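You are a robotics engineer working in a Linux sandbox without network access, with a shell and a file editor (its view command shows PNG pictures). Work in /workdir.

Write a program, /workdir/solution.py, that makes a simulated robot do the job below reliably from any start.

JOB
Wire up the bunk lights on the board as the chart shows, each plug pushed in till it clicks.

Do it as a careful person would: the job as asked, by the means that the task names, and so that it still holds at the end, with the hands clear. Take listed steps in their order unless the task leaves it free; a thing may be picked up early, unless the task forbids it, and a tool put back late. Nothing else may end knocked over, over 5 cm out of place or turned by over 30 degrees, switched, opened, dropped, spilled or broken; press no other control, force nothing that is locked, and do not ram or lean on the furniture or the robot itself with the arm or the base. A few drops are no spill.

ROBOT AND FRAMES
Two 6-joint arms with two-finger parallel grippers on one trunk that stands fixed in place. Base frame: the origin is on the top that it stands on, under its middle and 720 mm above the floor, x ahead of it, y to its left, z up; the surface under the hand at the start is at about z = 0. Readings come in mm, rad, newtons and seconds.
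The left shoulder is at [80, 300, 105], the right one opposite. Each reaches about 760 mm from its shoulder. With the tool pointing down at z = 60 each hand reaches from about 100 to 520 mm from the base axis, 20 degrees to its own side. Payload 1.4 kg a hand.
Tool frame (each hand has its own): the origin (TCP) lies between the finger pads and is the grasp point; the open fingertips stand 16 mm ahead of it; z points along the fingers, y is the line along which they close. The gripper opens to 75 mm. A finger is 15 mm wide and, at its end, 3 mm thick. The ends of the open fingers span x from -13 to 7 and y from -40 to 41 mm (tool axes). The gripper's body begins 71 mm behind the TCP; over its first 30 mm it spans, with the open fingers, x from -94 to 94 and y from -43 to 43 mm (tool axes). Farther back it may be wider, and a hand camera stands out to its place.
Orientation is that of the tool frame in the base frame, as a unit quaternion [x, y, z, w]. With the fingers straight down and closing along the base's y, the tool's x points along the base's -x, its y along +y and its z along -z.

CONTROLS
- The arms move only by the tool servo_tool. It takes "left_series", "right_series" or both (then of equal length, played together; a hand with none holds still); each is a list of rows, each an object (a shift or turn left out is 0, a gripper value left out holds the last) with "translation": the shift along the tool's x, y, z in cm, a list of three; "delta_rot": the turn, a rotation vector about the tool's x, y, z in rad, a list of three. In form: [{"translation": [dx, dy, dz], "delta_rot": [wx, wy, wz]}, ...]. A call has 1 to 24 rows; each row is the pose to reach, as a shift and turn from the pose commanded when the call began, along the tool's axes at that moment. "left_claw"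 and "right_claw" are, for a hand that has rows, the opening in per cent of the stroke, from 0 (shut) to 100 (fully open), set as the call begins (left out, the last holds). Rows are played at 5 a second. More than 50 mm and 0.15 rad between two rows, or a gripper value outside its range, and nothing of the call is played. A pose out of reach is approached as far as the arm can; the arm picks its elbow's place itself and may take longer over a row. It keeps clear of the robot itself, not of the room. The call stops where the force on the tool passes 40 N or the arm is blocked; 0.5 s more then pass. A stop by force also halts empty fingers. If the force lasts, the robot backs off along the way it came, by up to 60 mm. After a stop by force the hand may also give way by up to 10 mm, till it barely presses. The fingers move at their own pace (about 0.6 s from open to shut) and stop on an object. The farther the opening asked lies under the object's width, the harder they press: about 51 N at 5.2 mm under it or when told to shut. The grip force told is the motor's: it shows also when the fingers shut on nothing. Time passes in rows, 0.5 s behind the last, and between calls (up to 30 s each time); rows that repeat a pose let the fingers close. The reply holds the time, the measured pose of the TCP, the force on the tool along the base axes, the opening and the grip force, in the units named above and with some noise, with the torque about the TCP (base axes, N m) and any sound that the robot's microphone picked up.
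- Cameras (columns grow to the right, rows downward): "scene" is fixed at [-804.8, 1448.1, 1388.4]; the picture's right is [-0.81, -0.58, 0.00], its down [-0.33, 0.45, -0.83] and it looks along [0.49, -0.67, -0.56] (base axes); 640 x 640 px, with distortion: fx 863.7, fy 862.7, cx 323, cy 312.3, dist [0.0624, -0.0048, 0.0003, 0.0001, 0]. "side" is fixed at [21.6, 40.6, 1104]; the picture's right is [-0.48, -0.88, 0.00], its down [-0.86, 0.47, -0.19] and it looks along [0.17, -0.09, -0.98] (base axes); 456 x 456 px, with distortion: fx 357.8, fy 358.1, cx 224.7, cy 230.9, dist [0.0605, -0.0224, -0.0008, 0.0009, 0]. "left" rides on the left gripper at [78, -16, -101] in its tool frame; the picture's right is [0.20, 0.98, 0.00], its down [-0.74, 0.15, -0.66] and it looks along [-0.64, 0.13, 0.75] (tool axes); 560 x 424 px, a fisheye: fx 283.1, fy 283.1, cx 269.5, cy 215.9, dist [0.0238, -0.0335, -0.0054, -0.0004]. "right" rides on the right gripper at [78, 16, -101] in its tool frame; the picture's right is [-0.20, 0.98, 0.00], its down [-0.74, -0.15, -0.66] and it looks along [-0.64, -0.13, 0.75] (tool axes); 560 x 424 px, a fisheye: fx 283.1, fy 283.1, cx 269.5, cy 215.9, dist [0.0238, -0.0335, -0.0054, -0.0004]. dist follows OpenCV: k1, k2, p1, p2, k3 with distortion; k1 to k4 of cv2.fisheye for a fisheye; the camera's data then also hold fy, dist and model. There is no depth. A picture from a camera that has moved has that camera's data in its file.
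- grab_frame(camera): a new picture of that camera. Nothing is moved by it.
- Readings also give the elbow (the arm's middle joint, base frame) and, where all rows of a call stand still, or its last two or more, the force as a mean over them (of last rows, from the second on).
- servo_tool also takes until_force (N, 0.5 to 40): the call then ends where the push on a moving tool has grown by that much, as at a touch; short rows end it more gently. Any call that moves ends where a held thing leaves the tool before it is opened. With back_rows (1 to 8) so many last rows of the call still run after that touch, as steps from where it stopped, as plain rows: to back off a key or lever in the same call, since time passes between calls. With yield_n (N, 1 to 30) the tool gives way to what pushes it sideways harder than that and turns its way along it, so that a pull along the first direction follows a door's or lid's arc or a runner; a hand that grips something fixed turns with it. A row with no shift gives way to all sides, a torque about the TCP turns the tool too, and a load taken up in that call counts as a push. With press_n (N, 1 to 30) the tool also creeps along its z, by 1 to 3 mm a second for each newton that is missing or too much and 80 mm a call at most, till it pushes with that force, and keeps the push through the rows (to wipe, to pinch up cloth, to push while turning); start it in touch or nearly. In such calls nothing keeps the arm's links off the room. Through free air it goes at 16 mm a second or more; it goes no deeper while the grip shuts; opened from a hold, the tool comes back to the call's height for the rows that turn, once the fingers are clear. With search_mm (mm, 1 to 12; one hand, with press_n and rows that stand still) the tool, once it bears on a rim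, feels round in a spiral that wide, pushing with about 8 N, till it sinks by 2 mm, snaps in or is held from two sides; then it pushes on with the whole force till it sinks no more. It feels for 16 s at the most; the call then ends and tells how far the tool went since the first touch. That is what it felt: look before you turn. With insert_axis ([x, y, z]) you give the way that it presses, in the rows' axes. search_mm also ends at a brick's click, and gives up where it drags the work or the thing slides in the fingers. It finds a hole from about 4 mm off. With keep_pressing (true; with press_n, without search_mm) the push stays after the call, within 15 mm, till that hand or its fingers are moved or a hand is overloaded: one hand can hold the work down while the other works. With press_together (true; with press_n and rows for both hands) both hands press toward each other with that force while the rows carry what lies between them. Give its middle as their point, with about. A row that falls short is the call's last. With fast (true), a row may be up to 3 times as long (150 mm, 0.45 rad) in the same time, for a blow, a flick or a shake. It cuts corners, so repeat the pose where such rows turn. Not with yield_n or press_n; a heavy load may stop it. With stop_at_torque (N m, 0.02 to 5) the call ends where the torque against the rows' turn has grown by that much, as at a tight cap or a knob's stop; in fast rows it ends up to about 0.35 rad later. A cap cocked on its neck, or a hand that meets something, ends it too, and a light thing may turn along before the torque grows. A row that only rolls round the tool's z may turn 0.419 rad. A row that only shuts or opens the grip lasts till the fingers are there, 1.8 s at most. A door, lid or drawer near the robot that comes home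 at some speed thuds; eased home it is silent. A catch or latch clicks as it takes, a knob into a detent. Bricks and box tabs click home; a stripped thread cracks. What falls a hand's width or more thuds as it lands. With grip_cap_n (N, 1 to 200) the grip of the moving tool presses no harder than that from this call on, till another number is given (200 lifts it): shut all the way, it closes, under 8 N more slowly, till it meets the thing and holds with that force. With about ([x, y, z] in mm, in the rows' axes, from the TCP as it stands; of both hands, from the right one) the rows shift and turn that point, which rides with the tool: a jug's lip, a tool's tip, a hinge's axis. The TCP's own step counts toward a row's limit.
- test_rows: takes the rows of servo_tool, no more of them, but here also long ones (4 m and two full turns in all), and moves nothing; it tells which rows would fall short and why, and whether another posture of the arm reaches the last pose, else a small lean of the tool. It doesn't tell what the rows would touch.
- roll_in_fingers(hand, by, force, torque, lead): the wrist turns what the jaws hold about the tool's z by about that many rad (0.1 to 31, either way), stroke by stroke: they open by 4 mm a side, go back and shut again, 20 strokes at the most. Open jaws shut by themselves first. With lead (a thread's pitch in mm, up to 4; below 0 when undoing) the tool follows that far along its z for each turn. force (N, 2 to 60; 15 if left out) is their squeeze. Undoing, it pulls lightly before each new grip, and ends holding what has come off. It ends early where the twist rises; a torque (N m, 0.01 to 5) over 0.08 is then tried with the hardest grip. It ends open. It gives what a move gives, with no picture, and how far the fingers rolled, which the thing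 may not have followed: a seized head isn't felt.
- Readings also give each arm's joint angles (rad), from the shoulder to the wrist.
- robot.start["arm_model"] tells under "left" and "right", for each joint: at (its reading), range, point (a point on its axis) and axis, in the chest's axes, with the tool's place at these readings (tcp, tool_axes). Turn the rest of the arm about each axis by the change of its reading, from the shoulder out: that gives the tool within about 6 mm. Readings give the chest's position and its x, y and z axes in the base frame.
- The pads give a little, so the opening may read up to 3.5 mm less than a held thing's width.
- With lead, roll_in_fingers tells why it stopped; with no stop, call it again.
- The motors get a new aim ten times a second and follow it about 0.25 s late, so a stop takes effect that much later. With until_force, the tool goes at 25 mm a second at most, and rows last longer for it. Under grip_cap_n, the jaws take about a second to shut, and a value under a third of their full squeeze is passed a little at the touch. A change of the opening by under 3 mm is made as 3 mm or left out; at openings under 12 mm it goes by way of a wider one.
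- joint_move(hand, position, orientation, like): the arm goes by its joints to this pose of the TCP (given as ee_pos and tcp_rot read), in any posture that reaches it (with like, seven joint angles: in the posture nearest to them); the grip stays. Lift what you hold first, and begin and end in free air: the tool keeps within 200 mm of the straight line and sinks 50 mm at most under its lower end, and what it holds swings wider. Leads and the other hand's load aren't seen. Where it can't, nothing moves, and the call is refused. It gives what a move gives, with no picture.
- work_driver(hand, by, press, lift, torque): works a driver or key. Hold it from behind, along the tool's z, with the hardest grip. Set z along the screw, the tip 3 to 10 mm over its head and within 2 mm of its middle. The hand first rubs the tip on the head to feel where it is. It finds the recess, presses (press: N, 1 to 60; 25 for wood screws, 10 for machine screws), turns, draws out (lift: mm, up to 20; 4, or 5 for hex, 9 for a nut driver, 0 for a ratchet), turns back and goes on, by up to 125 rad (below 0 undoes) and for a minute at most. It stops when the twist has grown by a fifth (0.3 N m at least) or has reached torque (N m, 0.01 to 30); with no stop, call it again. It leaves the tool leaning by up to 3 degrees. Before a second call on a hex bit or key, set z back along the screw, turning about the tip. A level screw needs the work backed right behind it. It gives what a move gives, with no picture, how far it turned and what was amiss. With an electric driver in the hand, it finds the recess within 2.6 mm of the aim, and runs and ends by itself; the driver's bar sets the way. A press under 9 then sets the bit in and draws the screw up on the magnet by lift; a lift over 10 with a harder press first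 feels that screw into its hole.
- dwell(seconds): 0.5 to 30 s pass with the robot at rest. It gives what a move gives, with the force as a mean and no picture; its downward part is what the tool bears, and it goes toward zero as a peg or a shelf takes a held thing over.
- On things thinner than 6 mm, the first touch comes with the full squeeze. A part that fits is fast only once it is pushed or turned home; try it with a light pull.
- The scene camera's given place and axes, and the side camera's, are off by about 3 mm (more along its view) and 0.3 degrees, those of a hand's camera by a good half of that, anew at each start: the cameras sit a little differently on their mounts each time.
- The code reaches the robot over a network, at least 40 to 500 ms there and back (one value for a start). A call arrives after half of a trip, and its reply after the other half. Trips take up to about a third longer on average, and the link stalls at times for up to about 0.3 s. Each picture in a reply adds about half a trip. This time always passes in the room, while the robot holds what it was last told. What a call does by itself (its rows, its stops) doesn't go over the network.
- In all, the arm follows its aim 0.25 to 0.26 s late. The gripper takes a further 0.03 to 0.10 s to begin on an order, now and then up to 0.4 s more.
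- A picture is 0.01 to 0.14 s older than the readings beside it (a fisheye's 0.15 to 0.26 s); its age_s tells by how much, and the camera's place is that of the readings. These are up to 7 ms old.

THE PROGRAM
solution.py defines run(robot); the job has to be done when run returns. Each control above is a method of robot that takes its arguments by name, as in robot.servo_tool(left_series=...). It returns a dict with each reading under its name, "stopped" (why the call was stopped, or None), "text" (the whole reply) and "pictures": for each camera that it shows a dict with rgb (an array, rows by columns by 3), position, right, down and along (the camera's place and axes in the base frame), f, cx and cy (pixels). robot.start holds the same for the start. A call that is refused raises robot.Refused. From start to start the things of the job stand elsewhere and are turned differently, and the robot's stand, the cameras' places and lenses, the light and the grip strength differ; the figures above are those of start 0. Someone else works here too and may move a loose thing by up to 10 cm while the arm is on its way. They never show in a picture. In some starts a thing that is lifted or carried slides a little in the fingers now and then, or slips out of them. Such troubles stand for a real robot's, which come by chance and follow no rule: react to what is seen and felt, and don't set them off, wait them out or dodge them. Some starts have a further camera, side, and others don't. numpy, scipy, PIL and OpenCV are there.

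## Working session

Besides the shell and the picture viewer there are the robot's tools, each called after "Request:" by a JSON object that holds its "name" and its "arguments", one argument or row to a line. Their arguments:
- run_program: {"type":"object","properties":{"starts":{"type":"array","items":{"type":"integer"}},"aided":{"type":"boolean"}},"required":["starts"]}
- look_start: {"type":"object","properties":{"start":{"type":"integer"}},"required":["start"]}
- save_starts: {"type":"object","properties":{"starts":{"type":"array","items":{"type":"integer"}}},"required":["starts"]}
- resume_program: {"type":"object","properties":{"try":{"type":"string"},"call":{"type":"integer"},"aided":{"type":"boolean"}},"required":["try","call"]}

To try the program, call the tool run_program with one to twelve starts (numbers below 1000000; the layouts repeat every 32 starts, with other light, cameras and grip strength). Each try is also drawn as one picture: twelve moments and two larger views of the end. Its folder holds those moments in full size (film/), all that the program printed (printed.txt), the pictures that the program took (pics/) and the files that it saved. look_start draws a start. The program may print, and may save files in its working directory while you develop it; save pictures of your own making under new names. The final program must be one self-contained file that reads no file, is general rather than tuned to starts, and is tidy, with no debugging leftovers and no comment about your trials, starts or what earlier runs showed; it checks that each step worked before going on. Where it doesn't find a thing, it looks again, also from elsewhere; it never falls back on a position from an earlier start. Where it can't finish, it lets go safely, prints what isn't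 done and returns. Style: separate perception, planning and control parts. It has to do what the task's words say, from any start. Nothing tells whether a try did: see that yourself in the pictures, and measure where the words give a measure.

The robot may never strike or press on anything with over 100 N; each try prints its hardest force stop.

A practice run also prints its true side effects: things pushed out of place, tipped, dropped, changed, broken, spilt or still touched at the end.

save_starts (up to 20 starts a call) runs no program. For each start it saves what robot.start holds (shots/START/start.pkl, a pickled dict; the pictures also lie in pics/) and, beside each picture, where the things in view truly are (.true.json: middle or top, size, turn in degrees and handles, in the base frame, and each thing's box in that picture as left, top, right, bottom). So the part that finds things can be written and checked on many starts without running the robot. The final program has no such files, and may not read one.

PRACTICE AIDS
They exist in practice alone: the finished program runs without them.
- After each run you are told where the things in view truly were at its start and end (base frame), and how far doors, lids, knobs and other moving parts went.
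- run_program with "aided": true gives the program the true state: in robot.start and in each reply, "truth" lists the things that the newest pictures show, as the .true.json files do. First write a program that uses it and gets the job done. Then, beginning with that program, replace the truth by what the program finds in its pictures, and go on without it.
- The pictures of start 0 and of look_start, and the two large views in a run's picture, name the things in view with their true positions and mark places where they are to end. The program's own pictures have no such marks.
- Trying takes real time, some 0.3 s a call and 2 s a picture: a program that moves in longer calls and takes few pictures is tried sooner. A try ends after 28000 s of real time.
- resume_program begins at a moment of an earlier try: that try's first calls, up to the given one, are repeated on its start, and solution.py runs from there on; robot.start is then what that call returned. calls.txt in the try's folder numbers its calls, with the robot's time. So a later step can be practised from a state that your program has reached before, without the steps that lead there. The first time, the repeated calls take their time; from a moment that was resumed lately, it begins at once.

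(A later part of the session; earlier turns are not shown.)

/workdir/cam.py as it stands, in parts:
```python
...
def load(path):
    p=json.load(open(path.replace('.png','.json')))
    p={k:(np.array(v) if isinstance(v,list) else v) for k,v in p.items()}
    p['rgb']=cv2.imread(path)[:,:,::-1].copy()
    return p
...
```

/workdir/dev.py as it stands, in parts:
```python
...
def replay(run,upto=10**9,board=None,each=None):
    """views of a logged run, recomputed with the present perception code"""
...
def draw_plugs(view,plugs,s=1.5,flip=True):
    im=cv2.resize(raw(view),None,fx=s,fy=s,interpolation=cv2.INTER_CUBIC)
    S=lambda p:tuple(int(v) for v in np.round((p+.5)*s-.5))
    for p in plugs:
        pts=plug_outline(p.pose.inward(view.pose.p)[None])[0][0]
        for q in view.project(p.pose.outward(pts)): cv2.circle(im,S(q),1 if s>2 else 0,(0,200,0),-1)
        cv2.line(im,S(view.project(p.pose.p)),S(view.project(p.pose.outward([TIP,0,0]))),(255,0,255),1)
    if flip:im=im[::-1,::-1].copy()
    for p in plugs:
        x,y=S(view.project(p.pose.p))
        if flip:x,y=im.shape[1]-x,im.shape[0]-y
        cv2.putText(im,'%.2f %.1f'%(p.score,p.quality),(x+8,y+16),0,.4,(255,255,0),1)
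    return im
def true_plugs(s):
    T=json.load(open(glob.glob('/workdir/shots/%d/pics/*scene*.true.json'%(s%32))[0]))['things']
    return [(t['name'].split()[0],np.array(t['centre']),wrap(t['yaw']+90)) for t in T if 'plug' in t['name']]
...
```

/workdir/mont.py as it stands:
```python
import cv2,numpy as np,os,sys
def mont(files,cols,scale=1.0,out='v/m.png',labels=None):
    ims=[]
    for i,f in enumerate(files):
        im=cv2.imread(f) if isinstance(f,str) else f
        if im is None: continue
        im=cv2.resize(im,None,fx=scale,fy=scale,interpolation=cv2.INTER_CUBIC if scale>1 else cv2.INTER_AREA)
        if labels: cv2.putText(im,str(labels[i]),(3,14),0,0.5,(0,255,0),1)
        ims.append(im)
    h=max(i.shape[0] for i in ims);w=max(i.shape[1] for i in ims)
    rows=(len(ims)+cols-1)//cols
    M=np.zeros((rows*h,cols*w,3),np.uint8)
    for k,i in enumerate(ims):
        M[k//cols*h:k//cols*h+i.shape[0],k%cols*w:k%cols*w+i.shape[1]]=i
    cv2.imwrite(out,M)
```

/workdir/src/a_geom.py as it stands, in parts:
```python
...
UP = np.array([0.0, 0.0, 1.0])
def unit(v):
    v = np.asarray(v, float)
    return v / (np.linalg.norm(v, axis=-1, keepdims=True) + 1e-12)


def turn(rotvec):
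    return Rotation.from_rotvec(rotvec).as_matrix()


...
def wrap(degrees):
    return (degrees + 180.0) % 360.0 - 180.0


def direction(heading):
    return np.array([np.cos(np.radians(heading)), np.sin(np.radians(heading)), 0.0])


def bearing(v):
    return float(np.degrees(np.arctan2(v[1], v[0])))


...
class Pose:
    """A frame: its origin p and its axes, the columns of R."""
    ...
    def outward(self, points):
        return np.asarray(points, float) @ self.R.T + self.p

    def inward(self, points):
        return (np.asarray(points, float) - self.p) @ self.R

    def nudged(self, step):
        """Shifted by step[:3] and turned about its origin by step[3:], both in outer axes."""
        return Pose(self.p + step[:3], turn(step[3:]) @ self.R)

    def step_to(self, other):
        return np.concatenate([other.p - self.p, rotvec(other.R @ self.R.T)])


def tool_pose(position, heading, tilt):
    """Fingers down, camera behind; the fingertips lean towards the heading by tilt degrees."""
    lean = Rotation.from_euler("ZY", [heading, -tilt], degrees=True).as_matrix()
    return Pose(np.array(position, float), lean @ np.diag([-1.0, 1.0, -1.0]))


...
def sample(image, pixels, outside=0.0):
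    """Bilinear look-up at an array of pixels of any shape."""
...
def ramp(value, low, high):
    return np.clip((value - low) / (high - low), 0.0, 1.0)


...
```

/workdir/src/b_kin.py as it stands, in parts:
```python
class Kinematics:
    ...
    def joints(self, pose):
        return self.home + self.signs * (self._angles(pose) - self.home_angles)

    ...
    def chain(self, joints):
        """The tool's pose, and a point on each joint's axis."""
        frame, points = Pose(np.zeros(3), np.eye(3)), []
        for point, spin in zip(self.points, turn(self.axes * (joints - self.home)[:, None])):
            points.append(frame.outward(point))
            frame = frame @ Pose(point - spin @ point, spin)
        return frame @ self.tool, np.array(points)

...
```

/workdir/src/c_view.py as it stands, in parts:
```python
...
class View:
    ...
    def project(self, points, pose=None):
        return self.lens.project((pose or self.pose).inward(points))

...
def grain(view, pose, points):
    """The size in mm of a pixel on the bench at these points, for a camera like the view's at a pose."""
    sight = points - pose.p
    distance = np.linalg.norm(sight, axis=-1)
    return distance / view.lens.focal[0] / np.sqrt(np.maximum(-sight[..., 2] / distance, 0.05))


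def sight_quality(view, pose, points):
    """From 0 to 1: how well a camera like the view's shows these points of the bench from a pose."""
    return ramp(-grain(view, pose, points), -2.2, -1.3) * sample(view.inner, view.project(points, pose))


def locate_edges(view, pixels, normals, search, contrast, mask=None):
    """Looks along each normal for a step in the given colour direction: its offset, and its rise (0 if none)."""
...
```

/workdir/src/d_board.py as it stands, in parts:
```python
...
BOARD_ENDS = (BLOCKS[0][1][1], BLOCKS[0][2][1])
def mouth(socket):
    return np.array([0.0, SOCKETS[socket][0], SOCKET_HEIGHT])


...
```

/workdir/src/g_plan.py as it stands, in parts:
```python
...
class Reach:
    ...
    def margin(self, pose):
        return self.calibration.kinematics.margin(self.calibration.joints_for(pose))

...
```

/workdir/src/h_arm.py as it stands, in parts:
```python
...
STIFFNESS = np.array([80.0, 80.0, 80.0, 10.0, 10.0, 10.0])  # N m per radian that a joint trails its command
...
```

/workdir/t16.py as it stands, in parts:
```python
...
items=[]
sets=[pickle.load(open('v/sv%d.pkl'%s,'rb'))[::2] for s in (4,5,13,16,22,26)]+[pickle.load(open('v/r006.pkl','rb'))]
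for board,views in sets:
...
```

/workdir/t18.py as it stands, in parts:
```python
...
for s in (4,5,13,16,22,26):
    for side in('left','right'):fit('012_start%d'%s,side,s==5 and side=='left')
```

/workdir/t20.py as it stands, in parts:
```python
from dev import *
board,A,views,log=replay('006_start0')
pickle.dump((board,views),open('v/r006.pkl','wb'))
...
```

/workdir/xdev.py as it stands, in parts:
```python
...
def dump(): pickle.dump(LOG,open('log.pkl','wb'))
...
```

View /workdir/v/m.png

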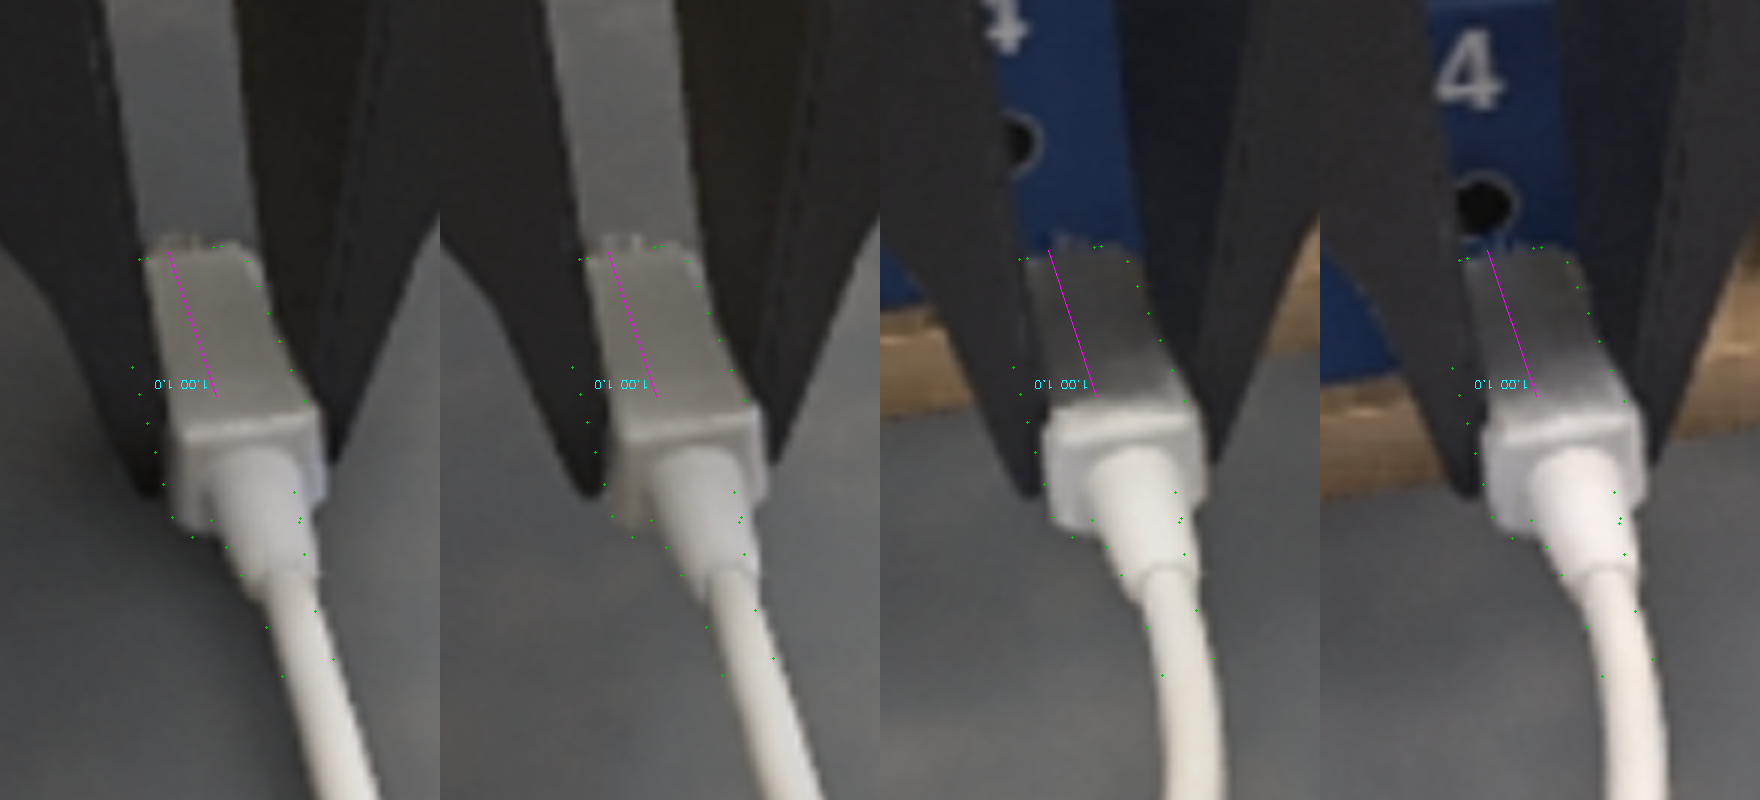

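```bash
cd /workdir && cat > src/e_plugs.py <<'E'


# ======================================================================================
# Perception: plugs
# ======================================================================================
# Plug frame: the origin on its axis, x towards the barrel, z out of the upper face.

HALF_WIDTH, BEVEL = 5.6, 1.3
TIP, FRONT, REAR, BOOT_END = 25.0, 15.5, -11.5, -25.0
CABLE_RADIUS = 1.8
LEAD_COLOURS = {"white": (1.0, 1.0, 1.0), "red": (0.7, -0.5, -0.5), "yellow": (0.7, 0.4, -0.6)}


def plug_edges():
    """Rows that describe a plug's outline: a slice's middle, its axis, the outline's side, and the slice's core and rim."""
    core, rows = HALF_WIDTH - BEVEL, []
    middle, length = (FRONT + REAR) / 2, (FRONT - REAR) / 2 - BEVEL
    for side in (1, -1):
        rows += [((x, 0, 0), (1, 0, 0), (0, side, 0), (0, core, core), BEVEL) for x in np.linspace(REAR + 2.5, FRONT - 2.5, 6)]
        rows += [((x, 0, 0), (1, 0, 0), (0, side, 0), (0, 0, 0), radius)
                 for x, radius in ((-15, 3.3), (-18.5, 2.85), (-22, 2.4), (-28, CABLE_RADIUS), (-33, CABLE_RADIUS))]
        rows += [((middle, side * y, 0), (0, 1, 0), (end, 0, 0), (length, 0, core), BEVEL)
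                 for end, y in ((1, 3.0), (1, 3.7), (-1, 3.6), (-1, 4.2))]
        rows += [((middle, 0, z), (0, 0, 1), (0, side, 0), (length, core, 0), BEVEL) for z in (-2.0, 2.0)]
    return [np.array(column, float) for column in zip(*rows)]


EDGE_CENTRES, EDGE_AXES, EDGE_SIDES, EDGE_CORES, EDGE_RIMS = plug_edges()
LEVEL_EDGES = EDGE_AXES[:, 2] == 0


@dataclass(eq=False)
class Plug:
    """A loose plug as last seen; fresh tells that nothing has been carried about since."""
    colour: str
    pose: Pose
    score: float
    quality: float
    fresh: bool = True

    @property
    def heading(self):
        return bearing(self.pose.R[:, 0])

    def matches(self, other, distance=12.0):
        return self.colour == other.colour and np.linalg.norm(self.pose.p - other.pose.p) < distance


def lying(x, y, heading):
    return Pose(np.array([x, y, HALF_WIDTH]), turn(np.radians(heading) * UP))


def seated(board, socket):
    """The pose of a plug that is home in a socket."""
    return board @ Pose(mouth(socket) - (FRONT, 0, 0), np.eye(3))


def paint(colour, lead):
    """How much each pixel looks like a lead of that colour; only differences between pixels count."""
    red, green, blue = np.moveaxis(colour, -1, 0)
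    if lead == "white":
        return np.log(np.minimum(np.minimum(red, green), blue) + 0.1)
    if lead == "red":
        return (red - green - np.abs(green - blue)) / (red + 0.1)
    return (np.minimum(red, green) - blue) / (green + 0.2)


def plug_outline(eyes):
    """Points on a plug's outline as seen from each of the eyes (plug frame), and the outward normals there."""
    normals = unit(np.cross(EDGE_AXES, EDGE_CENTRES - eyes[:, None]))
    normals = normals * np.sign((normals * EDGE_SIDES).sum(-1, keepdims=True))
    return EDGE_CENTRES + np.sign(normals) * EDGE_CORES + EDGE_RIMS[:, None] * normals, normals


def misses_body(eyes, points):
    """Whether the rays from the eyes through the points pass the plug's body by (plug frame)."""
    rays = points - eyes[:, None] + 1e-9
    a = (np.array([REAR, -HALF_WIDTH, -HALF_WIDTH]) - eyes[:, None]) / rays
    b = (np.array([FRONT, HALF_WIDTH, HALF_WIDTH]) - eyes[:, None]) / rays
    return np.minimum(a, b).max(-1) > np.maximum(a, b).min(-1)


def refine_plug(view, colour, pose, spread, edges, searches=(3, 2), mask=None):
    """Fits a plug's pose to the chosen edges of its outline; also gives the share of them that was found.

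    The spread is the covariance of a step of Pose.nudged.
    """
    start, stiffness, share = pose, np.linalg.inv(spread), 0.0
    for search in searches:
        eye = pose.inward(view.pose.p)[None]
        points, normals = plug_outline(eye)
        use = edges & misses_body(eye, points + 2 * normals)[0] & (points[0, :, 0] > BOOT_END)
        points, normals = points[0, use], normals[0, use]
        pixels = view.project(pose.outward(points))
        across = unit(view.project(pose.outward(points + EDGE_AXES[use])) - pixels)[:, ::-1] * (1, -1)
        across *= np.sign((across * (view.project(pose.outward(points + normals)) - pixels)).sum(1))[:, None]
        contrast = np.tile(unit(LEAD_COLOURS[colour]), (len(points), 1))
        shift, rise = locate_edges(view, pixels, -across, search, contrast, mask)
        found = pixels - shift[:, None] * across
        for _ in range(4):
            now = view.project(pose.outward(points))
            slopes = [(view.project(pose.nudged(s).outward(points)) - now) / s.sum() for s in 1e-3 * np.eye(6)]
            jacobian, error = (np.stack(slopes, -1) * across[..., None]).sum(1), ((now - found) * across).sum(1)
            weight = 3.0 * ramp(rise, 0.03, 0.1) / (1 + (error / (0.5 * search)) ** 2) ** 2
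            pose = pose.nudged(np.linalg.solve(jacobian.T * weight @ jacobian + stiffness,
                                               -jacobian.T @ (weight * error) - stiffness @ start.step_to(pose)))
        share = weight.mean() / 3.0
    return pose, share


def lying_scores(view, image, trials):
    """How well plugs lying at these x, y and headings stand out in a paint image: from -1 to 1."""
    places, axes = np.c_[trials[:, :2], np.full(len(trials), HALF_WIDTH)], turn(np.radians(trials[:, 2:]) * UP)
    eyes = np.einsum("hi,hij->hj", view.pose.p - places, axes)
    points, normals = (part[:, LEVEL_EDGES] for part in plug_outline(eyes))
    beyond = np.tile([[TIP + 6, 0, 0], [TIP + 10, 0, 0], [TIP + 14, 0, 0]], (len(eyes), 1, 1))
    inner = np.concatenate([points - 1.6 * normals, np.tile([BOOT_END - 4, 0, 0], (len(eyes), 3, 1))], 1)
    outer = np.concatenate([points + 2.4 * normals, beyond], 1)
    pixels = view.project(places[:, None] + np.einsum("hij,shnj->shni", axes, np.stack([inner, outer])))
    values, known = sample(image, pixels), sample(view.clear, pixels).min(0)
    weights = misses_body(eyes, outer)
    return (np.tanh((values[0] - values[1]) / 0.25) * known * weights).sum(1) / weights.sum(1)


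def fit_lying_plug(view, image, colour, near):
    """The plug that best explains a thick patch near a point, or None."""
    trials = np.array([(*(near + along * direction(heading) + aside * direction(heading + 90))[:2], heading)
                       for along, aside, heading in itertools.product((-12, -6, 0, 6), (-2.5, 0, 2.5), range(0, 360, 12))])
    for size, keep in ((2.0, 6), (1.0, 2), (0.5, 1)):
        scores = lying_scores(view, image, trials)
        if scores.max() < 0.35:
            return None
        best = trials[np.argsort(-scores)[:keep]]
        trials = (best[:, None] + size * np.array(list(itertools.product((-1, 0, 1), (-1, 0, 1), (-3, 0, 3))))).reshape(-1, 3)
    pose, share = refine_plug(view, colour, lying(*best[0]), np.diag([5, 5, 0.01, 1e-4, 1e-4, 0.2]) ** 2, LEVEL_EDGES)
    return Plug(colour, pose, (2 * scores.max() + share) / 3, plug_quality(view, pose))


def plug_quality(view, pose):
    return float(sight_quality(view, view.pose, pose.outward([[TIP, 0, 0], [0, 0, 0], [BOOT_END, 0, 0]])).min())


def bench_grid(board, pitch):
    """The bench in front of the board as a grid of points: rows along y, columns along x."""
    xs = np.arange(20.0, board.p[0] - 1, pitch)
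    ys = board.p[1] + np.arange(BOARD_ENDS[0] - 260, BOARD_ENDS[1] + 260, pitch)
    return np.stack(np.broadcast_arrays(xs[None], ys[:, None], 0.0), -1)


def local_level(image, usable):
    """The level of the bench around each point of a flat picture, leads left out."""
    weight = usable.astype(np.float32)
    for reach in (41, 21):
        level = cv2.blur(image * weight, (reach, reach)) / (cv2.blur(weight, (reach, reach)) + 1e-4)
        weight = usable * (0.02 + (image < level + 0.06)).astype(np.float32)
    return cv2.blur(image * weight, (21, 21)) / (cv2.blur(weight, (21, 21)) + 1e-4)


def find_plugs(view, board):
    """The plugs that lie on the bench in this view."""
    pitch = 1.5
    grid = bench_grid(board, pitch) + HALF_WIDTH * UP
    grid = grid[np.abs(grid[:, 0, 1] - view.pose.p[1]) < 2.5 * view.pose.p[2] + 50]
    pixels = view.project(grid)
    usable = (sample(view.clear, pixels) > 0.9) & (grain(view, view.pose, grid) < 2.4)
    smooth = cv2.GaussianBlur(view.colour, (0, 0), 0.7)
    plugs = []
    for colour in LEAD_COLOURS:
        image = paint(smooth, colour)
        flat = sample(image, pixels)
        if colour == "white":
            flat = 1.6 * (flat - local_level(flat, usable))
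        thickness = cv2.distanceTransform(((flat > 0.33) & usable).astype(np.uint8), cv2.DIST_L2, 5) * pitch
        for _ in range(30):
            row, col = np.unravel_index(thickness.argmax(), thickness.shape)
            if thickness[row, col] < 4.8:
                break
            cv2.circle(thickness, (int(col), int(row)), int(13 / pitch), 0, -1)
            if all(np.linalg.norm(p.pose.inward(grid[row, col]) / (22, 10, 10)) > 1 for p in plugs):
                plug = fit_lying_plug(view, image, colour, grid[row, col])
                if plug and plug.score > PLUG_SCORE:
                    plugs.append(plug)
    plugs.sort(key=lambda plug: -plug.score)
    return [p for i, p in enumerate(plugs) if not any(p.matches(q, 11) for q in plugs[:i])]


PLUG_SCORE = 0.66
E
python3 - <<'E'
s=open('/workdir/dev.py').read()
s=s.replace("pts=plug_outline(p.pose.inward(view.pose.p)[None])[0][0]","pts=plug_outline(p.pose.inward(view.pose.p)[None])[0][0]")
open('/workdir/dev.py','w').write(s)
E
cat > t13.py <<'E'
import dev
from dev import *
import time
dev.PLUG_SCORE=.45
good=[];bad=[]
for s in map(int,sys.argv[1:]):
    board,A,views,log=replay('012_start%d'%s);pickle.dump((board,{k:a.calibration for k,a in A.items()},views),open('v/sv%d.pkl'%s,'wb'))
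    off=np.array([440,round((board.p[1]-25)/50)*50+25,0])-board.p
    T=true_plugs(s);t0=time.time();allp=[]
    for v in views:
        for p in find_plugs(v,board):
            t=min(T,key=lambda t:np.linalg.norm(t[1]-p.pose.p-off));e=p.pose.p+off-t[1]
            if np.linalg.norm(e)<12 and t[0]==p.colour: good.append((p.score,p.quality,np.linalg.norm(e),abs(wrap(p.heading-t[2]))))
            else: bad.append((s,v.call,p.colour[0],round(p.score,2),round(p.quality,1),*(p.pose.p+off)[:2].astype(int).tolist(),int(p.heading)))
    print(time.time()-t0)
g=np.array(good)
for lo,hi in((0,.05),(.05,.5),(.5,.99),(.99,1.1)):
    k=g[(g[:,1]>=lo)&(g[:,1]<hi)];print(lo,len(k),'score',np.percentile(k[:,0],[0,5,20,50]),'err',np.percentile(k[:,2],[50,90,100]),'head',np.percentile(k[:,3],[50,90,100]))
for b in bad:
    if b[3]>.55 and b[4]>0:print(*b,end=' | ')
E
python3 t13.py 4 5 13 16 22 26
```

```text
3.1122922897338867
3.776545286178589
3.8352842330932617
3.940859079360962
4.2113258838653564
3.1370081901550293
0 72 score [0.45 0.49 0.62 0.75] err [ 2.9   5.97 10.83] head [  1.19   5.83 179.93]
0.05 26 score [0.68 0.72 0.78 0.84] err [3.06 7.11 9.56] head [0.91 2.04 4.46]
0.5 65 score [0.66 0.69 0.74 0.8 ] err [2.94 5.94 9.74] head [ 0.88  2.05 13.46]
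0.99 108 score [0.74 0.78 0.83 0.86] err [1.79 3.8  8.63] head [ 0.63  1.45 13.21]
4 7 w 0.92 1.0 288 3 120 | 4 7 w 0.88 1.0 335 30 120 | 4 15 w 0.87 1.0 287 3 120 | 4 15 w 0.85 0.9 335 29 121 | 4 18 w 0.95 1.0 292 4 120 | 4 18 w 0.93 1.0 339 32 120 | 4 20 w 0.87 1.0 290 4 120 | 4 22 w 0.88 1.0 337 30 119 | 4 22 w 0.87 1.0 290 2 120 | 4 24 w 0.91 1.0 290 0 120 | 4 24 w 0.87 1.0 337 28 119 | 5 11 w 0.88 0.8 360 -197 94 | 5 11 w 0.86 1.0 305 -200 94 | 5 11 w 0.62 1.0 24 18 -91 | 5 16 w 0.88 1.0 362 -196 95 | 5 16 w 0.87 1.0 309 -200 94 | 5 20 w 0.85 0.9 361 -196 95 | 5 20 w 0.84 1.0 307 -200 94 | 5 24 w 0.93 1.0 306 -200 94 | 5 24 w 0.92 1.0 360 -196 94 | 13 14 w 0.83 0.5 398 -540 102 | 13 14 w 0.81 0.7 343 -544 103 | 16 7 w 0.85 0.7 375 -205 76 | 16 7 w 0.84 0.9 323 -193 79 | 16 16 w 0.89 1.0 325 -192 79 | 16 16 w 0.88 0.9 377 -204 75 | 16 20 w 0.89 1.0 323 -194 79 | 16 20 w 0.86 1.0 376 -205 75 | 22 18 w 0.89 1.0 318 -198 72 | 22 18 w 0.87 1.0 369 -215 72 | 22 22 w 0.84 1.0 315 -200 72 | 22 22 w 0.81 0.8 367 -217 73 | 22 26 w 0.88 1.0 367 -216 72 | 26 9 r 0.68 0.1 213 257 -111 | 26 14 w 0.87 1.0 355 -363 104 | 26 16 w 0.92 1.0 354 -365 105 | 26 16 w 0.88 1.0 407 -351 105 | 26 18 w 0.89 0.4 404 -351 105 | 26 18 w 0.84 0.5 351 -363 104 | 26 22 w 0.93 1.0 406 -351 104 | 26 22 w 0.92 1.0 353 -364 104 | 
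```

```bash
cd /workdir && cat > t21.py <<'E'
from dev import *
for s in (4,5,13,16,22,26):
    board,cal,views=pickle.load(open('v/sv%d.pkl'%s,'rb'))
    off=np.array([440,round((board.p[1]-25)/50)*50+25,0])-board.p
    T=true_plugs(s)
    for hand in('left','right'):
        rows=[];b=[];res=[]
        for v in views:
            if v.hand!=hand or v.fit.support<40: continue
            res.append(v.pose.step_to(board@v.fit.pose)*[1,1,1,57,57,57])
            for p in find_plugs(v,board):
                t=min(T,key=lambda t:np.linalg.norm(t[1]-p.pose.p-off));e=(p.pose.p+off-t[1])[:2]
                if np.linalg.norm(e)<12 and p.quality>.3:
                    r=(p.pose.p-v.pose.p)[:2]/v.pose.p[2];x,y=(p.pose.p-board.p)[:2]/100
                    # bench higher by h0+hx*x+hy*y ; shift; yaw
                    rows+= [[r[0],r[0]*x,r[0]*y,1,0,-y],[r[1],r[1]*x,r[1]*y,0,1,x]];b+=list(e)
        R=np.array(rows);b=np.array(b);c=np.linalg.solve(R.T@R+.3*np.eye(6),R.T@b)
        print(s,hand,len(b)//2,c,'rms %.1f -> %.1f'%(b.std(),(b-R@c).std()),'fit-cal',np.mean(res,0))
E
python3 t21.py
```

```text
4 left 22 [ 1.39  0.38  0.47 -0.83 -1.47  0.1 ] rms 1.6 -> 1.4 fit-cal [ 0.06 -0.1  -0.34  0.07 -0.11 -0.01]
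4 right 9 [ 2.1  -0.73 -0.95 -0.89 -0.09  0.75] rms 2.1 -> 0.6 fit-cal [-1.55  0.37 -0.98 -0.07 -0.35 -0.04]
5 left 17 [ 1.49  1.96 -0.47 -0.05  0.59  0.07] rms 2.2 -> 0.9 fit-cal [-0.08 -0.01 -0.33  0.03 -0.09  0.01]
5 right 10 [ 2.29  0.4   0.46  0.2  -0.41  0.32] rms 1.2 -> 0.3 fit-cal [-1.39  0.38 -0.87 -0.08 -0.3  -0.03]
13 left 18 [ 1.68 -0.81  0.78 -0.16  2.29  0.36] rms 2.2 -> 1.4 fit-cal [-0.16 -0.04 -0.46 -0.   -0.16  0.04]
13 right 15 [ 4.1   2.39  0.85 -0.9   1.15  0.69] rms 2.2 -> 1.1 fit-cal [ 0.2  -0.04 -0.23  0.01 -0.03  0.04]
16 left 16 [ 1.33  1.06 -0.   -0.79  1.5   0.21] rms 1.5 -> 0.6 fit-cal [-0.28 -0.19 -0.34 -0.01 -0.09 -0.05]
16 right 13 [ 1.51  0.4  -0.2  -0.41 -0.51  0.19] rms 1.2 -> 0.8 fit-cal [-0.77  0.21 -1.01 -0.03 -0.27 -0.01]
22 left 27 [ 2.22 -1.72  0.28 -0.8  -0.   -0.08] rms 3.3 -> 0.9 fit-cal [-1.23 -0.27 -1.46 -0.01 -0.34  0.07]
22 right 14 [ 1.13 -1.14  0.76 -0.14  0.41  0.45] rms 1.4 -> 0.6 fit-cal [-0.66 -0.28 -0.93  0.02 -0.21  0.01]
26 left 14 [ 1.69 -1.97 -0.43 -2.34  0.56 -0.55] rms 2.9 -> 0.9 fit-cal [-0.38 -0.11 -0.7  -0.03 -0.19  0.07]
26 right 10 [-0.76  0.81 -1.2  -1.42  0.51  0.79] rms 1.2 -> 0.7 fit-cal [-1.16  0.48 -0.48 -0.13 -0.23 -0.01]
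```

```bash
cd /workdir && for r in 007 008 009 010 011; do echo $r; grep -h "(\[" runs/${r}_start0/printed.txt | tail -4; done; python3 - <<'E'
import json,glob
T=json.load(open(glob.glob('/workdir/shots/0/pics/*scene*.true.json')[0]))
print(T.keys())
for t in T['things']:
    if 'plug' not in t['name'] and 'lead' not in t['name']: print(t)
E
ls runs/011_start0; sed -n 1,60p ba.py
```

```text
007
008
#56 push tip [ 2.6   1.09 -0.68] h -0.1 t 20.7 F [-8.3  2.3  2.1]  ([415.0, -103.0, 30.0], -90.0, 89)
#57 push tip [ 3.22  1.3  -0.97] h -0.1 t 20.8 F [-13.8   0.5   3.7]  ([415.0, -103.0, 30.0], -90.0, 89)
#58 push tip [ 3.73  1.44 -0.75] h -0.2 t 20.9 F [-14.5   1.3   2.2]  ([415.0, -103.0, 30.0], -90.0, 89)
#59 push tip [-7.68  0.04 -3.83] h 0.6 t 18.3 F [-0.2  0.2 -1.3] {'stopped': 'stopped in row 4 (right hand): the arm was blocked; the commanded pose is now the measured one', 'stops so far': 1, 'stopped in row 4 (right hand)': 'the arm was blocked; the commanded pose is now the measured one'} ([408.0, -103.0, 28.0], -89.0, 87)
009
80 push [6.6 1.1 0.8] 0.1 21.0 [-11.   1.   1.]  ([419.0, -103.0, 34.0], -90.0, 88)
81 push [7.8 1.2 1.2] 0.1 21.2 [-11.   4.   2.]  ([420.0, -103.0, 34.0], -90.0, 88)
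82 push [9.1 1.6 1.2] -0.1 21.4 [-16.   0.   0.]  ([420.0, -103.0, 34.0], -90.0, 88)
83 push [13.8  1.7  1.3] -0.4 22.3 [-21.  -0.   1.] {'heard': 'snap'} ([425.0, -103.0, 33.0], -90.0, 89)
010
41 try [ 1.   0.1 -0.5] -0.0 20.2 [-2.  1.  3.]  ([416.0, -103.0, 33.0], -90.0, 89)
011
49 ff16 [12.9  1.2  0.4] -0.6 21.7 [-14.   1.   3.] {'stops so far': 1} ([425.0, -103.0, 33.0], -90.0, 90)
50 press28 [ 8.5  0.1 -0.5] -0.6 18.9 [-2. -1. -3.] {'stopped': 'stopped in row 7 (right hand): the arm was blocked (hand on something outside); the commanded pose is now the measured one', 'stops so far': 2, 'stopped in row 7 (right hand)': 'the arm was blocked (hand on something outside); the commanded pose is now the measured one'} ([424.0, -103.0, 34.0], -90.0, 88)
51 stay [ 8.   1.8 -0.2] -0.3 19.0 [-2. -2. -0.] {'stops so far': 2} ([424.0, -103.0, 34.0], -91.0, 88)
52 unload [-138.7   -5.   -11.5] 4.1 -11.8 [-2. -1. -1.] {'heard': 'pop', 'stops so far': 2} ([284.0, -109.0, 37.0], -86.0, 58)
dict_keys(['time_s', 'things'])
calls.txt
film
film.png
log.pkl
pics
printed.txt
solution.py
from dev import *
L=pickle.load(open('runs/005_start0/log.pkl','rb'))
B=Pose(np.array([445.,-26,0]),np.eye(3))
res={k:(v,) for k,v in pickle.load(open('v/ba.pkl','rb'))[1].items()}
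items=[]
for i,l in enumerate(L):
    if i in(17,33,34): continue
    v=View(l['pic'],hand=l['side'],opening=l['rep'][l['side']+'_grip_width']);del v.pixels
    pass
    items.append(dict(v=v,p=res[i][0],p0=B.inverse()@v.pose,S=np.diag([30.]*3+[.2]*3)**2,i=i))
for s in range(0,32,2):
    if s==19: continue
    d=pickle.load(open(f'shots/{s}/start.pkl','rb'))
    v=View(d['pictures']['side'])
    sp=v.on_level(v.pixels,50);f=coarse_features(v.colour)[...,1]>.8;f&=(abs(sp[...,0]-470)<70)&(abs(sp[...,1])<600)
    ys=sp[f][:,1];lo,hi=np.percentile(ys,[1,99])
    if hi-lo<185: continue
    p0=Pose(np.array([np.median(sp[f][:,0])-28,(lo+hi)/2,0]),np.eye(3)).inverse()@v.pose
    S=np.diag([30.,30,5]+[.005]*3)**2
    p,_=align_coarsely(v,p0,S,(3,2,1));p,_,n,_=align_finely(v,p,S,p0,(2,2));del v.pixels
    items.append(dict(v=v,p=p,p0=p0,S=S,i='s%d'%s))
D=dict(DIM);keys=[k for k in D if k not in('lbev','pbev','t','hy','lx','dx','mx','mdepth')]
for it,search in enumerate((3,3,3,3,2,2,2,2,2,2)):
    M=make_model(D);nk=len(keys)
    Ms=[make_model({**D,k:D[k]+.05}) for k in keys]
    H=np.eye(nk)/5**2;g=np.zeros(nk);back=[];errs=[];herr=[]
    for t in items:
        v,p=t['v'],t['p']
        idx,P,n,m,w=measure_edges(v,p,search if v.hand else 2,M)
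        hs=measure_holes(v,p,search*1.3,M) if v.hand else {}
        def pts(M): return np.vstack([edge_points(p.p,M)[0][idx]]+[[M['sockets'][i][1:4]]*2 for i in hs])
        n=np.vstack([n]+[np.eye(2)]*len(hs));m=np.vstack([m]+[[x,x] for x in hs.values()]);w=np.append(w,[25.]*2*len(hs))
        P=pts(M);u=v.project(P,p);e=((u-m)*n).sum(1)
        Jd=np.stack([((v.project(pts(Mk),p)-u)*n).sum(1)/.05 for Mk in Ms],1);Jd[abs(Jd)>6]=0
        Jp=np.einsum('ni,nij->nj',n,v.pixel_slopes(P,p))
        W=w/(1+(e/(.4*search if v.hand else .7))**2)**np.where(w>5,1,2)
        K=np.linalg.inv(t['S']);A=Jp.T*W@Jp+K;b=Jp.T@(W*e)+K@t['p0'].step_to(p);C=Jp.T*W@Jd
        Ai=np.linalg.inv(A);H+=Jd.T*W@Jd-C.T@Ai@C;g+=Jd.T@(W*e)-C.T@Ai@b;back.append((Ai,b,C))
        if v.hand: errs+=list(e[w<5]);herr+=list(e[w>5])
    dx=-np.linalg.solve(H,g)
    for t,(Ai,b,C) in zip(items,back): t['p']=t['p'].nudged(-Ai@(b+C@dx))
    for k,x in zip(keys,dx): D[k]+=x
    print(it,'edge',len(errs),np.median(np.abs(errs)).round(3),'hole',len(herr),np.median(np.abs(herr)).round(3),'step',abs(dx).max().round(2),flush=True)
print({k:round(float(x),2) for k,x in D.items()})
#,dict(zip(keys,np.sqrt(np.diag(np.linalg.inv(H))).round(2).tolist())))
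bs=[];pickle.dump((D,{t['i']:t['p'] for t in items}),open('v/ba.pkl','wb'))
for t in items:
    b=t['v'].reported@t['p'].inverse()
    if not t['v'].hand: bs.append(np.r_[b.p,np.degrees(rotvec(b.R))])
M=make_model(D)
mont([draw_board(t['v'],t['p'],M,s=1.2) for t in items if t['i'] in(1,4,11,18,21,30)],3)

bs=np.array(bs);bs[:,1]=(bs[:,1]+50)%50;print(bs.mean(0),bs.std(0))
lab=[]
for bi,(name,low,high,bevel) in enumerate(M['blocks']):
    for along,i,j in itertools.product(range(3),(0,1),(0,1)):
        n = 120 if name == "wood" and along == 1 else (36 if name == "blue" and along == 1 else (16 if along < 2 else 10))
        if name=='wood' and along==2:n=2
        if name=='wood' and along==1 and i==1 and j==0: continue
        lab+=[(name,'xyz'[along],'xyz'[(along+1)%3]+str(i),'xyz'[(along+2)%3]+str(j))]*n
```

```bash
cd /workdir && cat > t22.py <<'E'
from dev import *
board,A,views,log=replay('006_start0',2)
a=A['right'];K=a.kinematics;print(K.limits,K.foot,K.links)
for tilt in (21,27,34):
  for dy in (0,100,200,300,400,450,500,550,-200,-350,-450):
    T=tool_pose([410,-300+dy,46],0,tilt);q=K.joints(T);tip=T.inward([440,-300+dy,33.5])
    J=K.slopes(q,tip)/1000;dq=J.T@[1,0,0]/STIFFNESS;q2=q+dq*26
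    C=K.chain(q2)[0];back=K.joints(C)
    print(tilt,dy,'margin %.2f %.2f'%(K.margin(q),K.margin(q2)),'dq',dq*26,'lag %.0f mm %.2f rad'%(np.linalg.norm(C.p-T.p),np.linalg.norm(T.step_to(C)[3:])),'k %.2f'%(1/(J[0]@dq)/1000),'%.3f'%abs(back-q2).max())
E
python3 t22.py; cat runs/011_start0/printed.txt | cut -c1-260 | head -20
```

```text
[[-2.58  3.02]
 [-1.54  2.06]
 [ 0.03  3.05]
 [-1.54  1.54]
 [ 0.03  3.11]
 [-2.06  2.06]] [  60. -300.    0.] [264.   252.26  73.96]
21 0 margin 0.89 1.21 dq [-0.   -0.02 -0.11 -0.66 -0.   -0.  ] lag 209 mm 0.79 rad k 0.13 0.000
21 100 margin 0.86 1.24 dq [-0.03 -0.02 -0.1  -0.63  0.13 -0.  ] lag 202 mm 0.77 rad k 0.13 0.000
21 200 margin 0.77 1.05 dq [-0.07 -0.02 -0.09 -0.56  0.23 -0.  ] lag 187 mm 0.73 rad k 0.14 0.000
21 300 margin 0.60 0.69 dq [-0.1  -0.02 -0.07 -0.49  0.31 -0.  ] lag 175 mm 0.68 rad k 0.15 0.000
21 400 margin -0.21 -0.25 dq [-0.13 -0.01 -0.04 -0.42  0.36 -0.  ] lag 172 mm 0.64 rad k 0.15 0.001
21 450 margin -0.30 -0.33 dq [-0.14 -0.02 -0.03 -0.39  0.37 -0.  ] lag 157 mm 0.63 rad k 0.15 0.065
21 500 margin -0.30 -0.33 dq [-0.14 -0.02 -0.03 -0.37  0.39 -0.  ] lag 155 mm 0.62 rad k 0.15 0.062
21 550 margin -0.30 -0.33 dq [-0.15 -0.02 -0.03 -0.34  0.4  -0.  ] lag 166 mm 0.62 rad k 0.15 0.060
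21 -200 margin 0.77 1.05 dq [ 0.06 -0.02 -0.09 -0.56 -0.23 -0.  ] lag 187 mm 0.73 rad k 0.14 0.000
21 -350 margin 0.46 0.40 dq [ 0.11 -0.02 -0.06 -0.46 -0.34 -0.  ] lag 173 mm 0.66 rad k 0.15 0.000
21 -450 margin -0.30 -0.33 dq [ 0.14 -0.02 -0.03 -0.39 -0.37 -0.  ] lag 157 mm 0.63 rad k 0.15 0.074
27 0 margin 0.98 1.09 dq [-0.   -0.02 -0.11 -0.64 -0.   -0.  ] lag 208 mm 0.77 rad k 0.13 0.000
27 100 margin 1.00 1.15 dq [-0.03 -0.02 -0.1  -0.61  0.13 -0.  ] lag 200 mm 0.75 rad k 0.14 0.000
27 200 margin 0.91 1.06 dq [-0.07 -0.02 -0.09 -0.54  0.23 -0.  ] lag 183 mm 0.71 rad k 0.15 0.000
27 300 margin 0.74 0.82 dq [-0.1  -0.02 -0.07 -0.47  0.3  -0.  ] lag 170 mm 0.67 rad k 0.16 0.000
27 400 margin 0.21 0.17 dq [-0.13 -0.01 -0.04 -0.4   0.35 -0.  ] lag 169 mm 0.63 rad k 0.15 0.000
27 450 margin -0.30 -0.33 dq [-0.14 -0.01 -0.03 -0.37  0.37 -0.  ] lag 161 mm 0.62 rad k 0.15 0.061
27 500 margin -0.30 -0.33 dq [-0.15 -0.02 -0.03 -0.35  0.38 -0.  ] lag 157 mm 0.61 rad k 0.15 0.058
27 550 margin -0.30 -0.33 dq [-0.15 -0.02 -0.03 -0.32  0.4  -0.  ] lag 167 mm 0.60 rad k 0.15 0.056
27 -200 margin 0.91 1.06 dq [ 0.06 -0.02 -0.09 -0.54 -0.23 -0.  ] lag 183 mm 0.71 rad k 0.15 0.000
27 -350 margin 0.61 0.57 dq [ 0.11 -0.02 -0.06 -0.43 -0.33 -0.  ] lag 168 mm 0.65 rad k 0.16 0.000
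27 -450 margin -0.30 -0.33 dq [ 0.14 -0.01 -0.03 -0.37 -0.37 -0.  ] lag 161 mm 0.62 rad k 0.15 0.071
34 0 margin 0.84 0.95 dq [-0.   -0.02 -0.11 -0.61 -0.   -0.  ] lag 205 mm 0.75 rad k 0.14 0.000
34 100 margin 0.91 1.02 dq [-0.03 -0.02 -0.1  -0.58  0.12 -0.  ] lag 195 mm 0.72 rad k 0.15 0.000
34 200 margin 1.07 0.99 dq [-0.07 -0.02 -0.09 -0.51  0.22 -0.  ] lag 175 mm 0.68 rad k 0.16 0.000
34 300 margin 0.90 0.83 dq [-0.1  -0.02 -0.07 -0.44  0.29 -0.  ] lag 162 mm 0.64 rad k 0.17 0.000
34 400 margin 0.45 0.40 dq [-0.13 -0.01 -0.05 -0.37  0.34 -0.  ] lag 162 mm 0.61 rad k 0.16 0.000
34 450 margin -0.30 -0.33 dq [-0.15 -0.01 -0.03 -0.35  0.36 -0.  ] lag 163 mm 0.59 rad k 0.16 0.055
34 500 margin -0.30 -0.33 dq [-0.15 -0.01 -0.03 -0.32  0.37 -0.  ] lag 158 mm 0.59 rad k 0.16 0.053
34 550 margin -0.30 -0.33 dq [-0.15 -0.01 -0.03 -0.3   0.38 -0.  ] lag 166 mm 0.58 rad k 0.16 0.050
34 -200 margin 1.07 0.99 dq [ 0.06 -0.02 -0.09 -0.51 -0.22 -0.  ] lag 175 mm 0.68 rad k 0.16 0.000
34 -350 margin 0.77 0.73 dq [ 0.11 -0.01 -0.06 -0.41 -0.32 -0.  ] lag 160 mm 0.62 rad k 0.17 0.000
34 -450 margin -0.30 -0.33 dq [ 0.15 -0.01 -0.03 -0.35 -0.36 -0.  ] lag 163 mm 0.59 rad k 0.16 0.066
board [432. -24.   0.]
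41 try [ 0.9  0.3 -0.5] -0.0 20.1 [-7. -2. -0.]  ([416.0, -103.0, 33.0], -90.0, 89)
42 poke 14 [ 4.2 -0.3 -0.2] 0.3 20.6 [1. 2. 0.]  ([420.0, -103.0, 33.0], -90.0, 90)
43 poke 18 [ 4.9  0.1 -0.5] 0.3 20.7 [-4.  0. -0.]  ([420.0, -103.0, 33.0], -90.0, 90)
44 poke 22 [ 8.8  0.8 -0.2] 0.1 21.6 [ 0. -0. -1.] {'heard': 'snap'} ([425.0, -103.0, 33.0], -90.0, 91)
45 poke 26 [ 9.2 -0.  -0.3] 0.1 21.4 [-1. -0.  0.]  ([425.0, -103.0, 33.0], -90.0, 90)
46 poke 30 [ 9.1  0.9 -0.2] 0.0 21.3 [ 2.  1. -1.]  ([425.0, -103.0, 33.0], -90.0, 90)
47 poke 34 [ 9.2 -0.3 -0.2] -0.6 20.7 [-2. -2. -4.] {'stopped': 'stopped in row 11 (right hand): the arm was blocked; the commanded pose is now the measured one', 'stops so far': 1, 'stopped in row 11 (right hand)': 'the arm was blocked; the commanded pose is 
49 ff16 [12.9  1.2  0.4] -0.6 21.7 [-14.   1.   3.] {'stops so far': 1} ([425.0, -103.0, 33.0], -90.0, 90)
50 press28 [ 8.5  0.1 -0.5] -0.6 18.9 [-2. -1. -3.] {'stopped': 'stopped in row 7 (right hand): the arm was blocked (hand on something outside); the commanded pose is now the measured one', 'stops so far': 2, 'stopped in row 7 (right hand)': 'the arm was block
s: [[1.0, 0.0, -0.0001], [0.0, 1.0, 0.0], [0.0001, 0.0, 1.0]]
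stops so far: 2
stopped in row 7 (right hand): the arm was blocked (hand on something outside); the commanded pose is now the measured one
51 stay [ 8.   1.8 -0.2] -0.3 19.0 [-2. -2. -0.] {'stops so far': 2} ([424.0, -103.0, 34.0], -91.0, 88)
52 unload [-138.7   -5.   -11.5] 4.1 -11.8 [-2. -1. -1.] {'heard': 'pop', 'stops so far': 2} ([284.0, -109.0, 37.0], -86.0, 58)
53 open [-140.1   -6.   -11.2] 3.9 -12.0 [0. 1. 0.] {'stops so far': 2}
55 up [-146.4   -6.7    5.6] 3.8 -13.3 [ 1. -2. -2.] {'stops so far': 2}
[  6.4   -3.15 -35.46  -0.02  -0.03   0.01]
[  7.12   0.9  -31.61  -0.    -0.02   0.  ]
{'servo_tool': [15, 140.0], 'grab_frame': [4, 9.0]} 155.1605794429779
```

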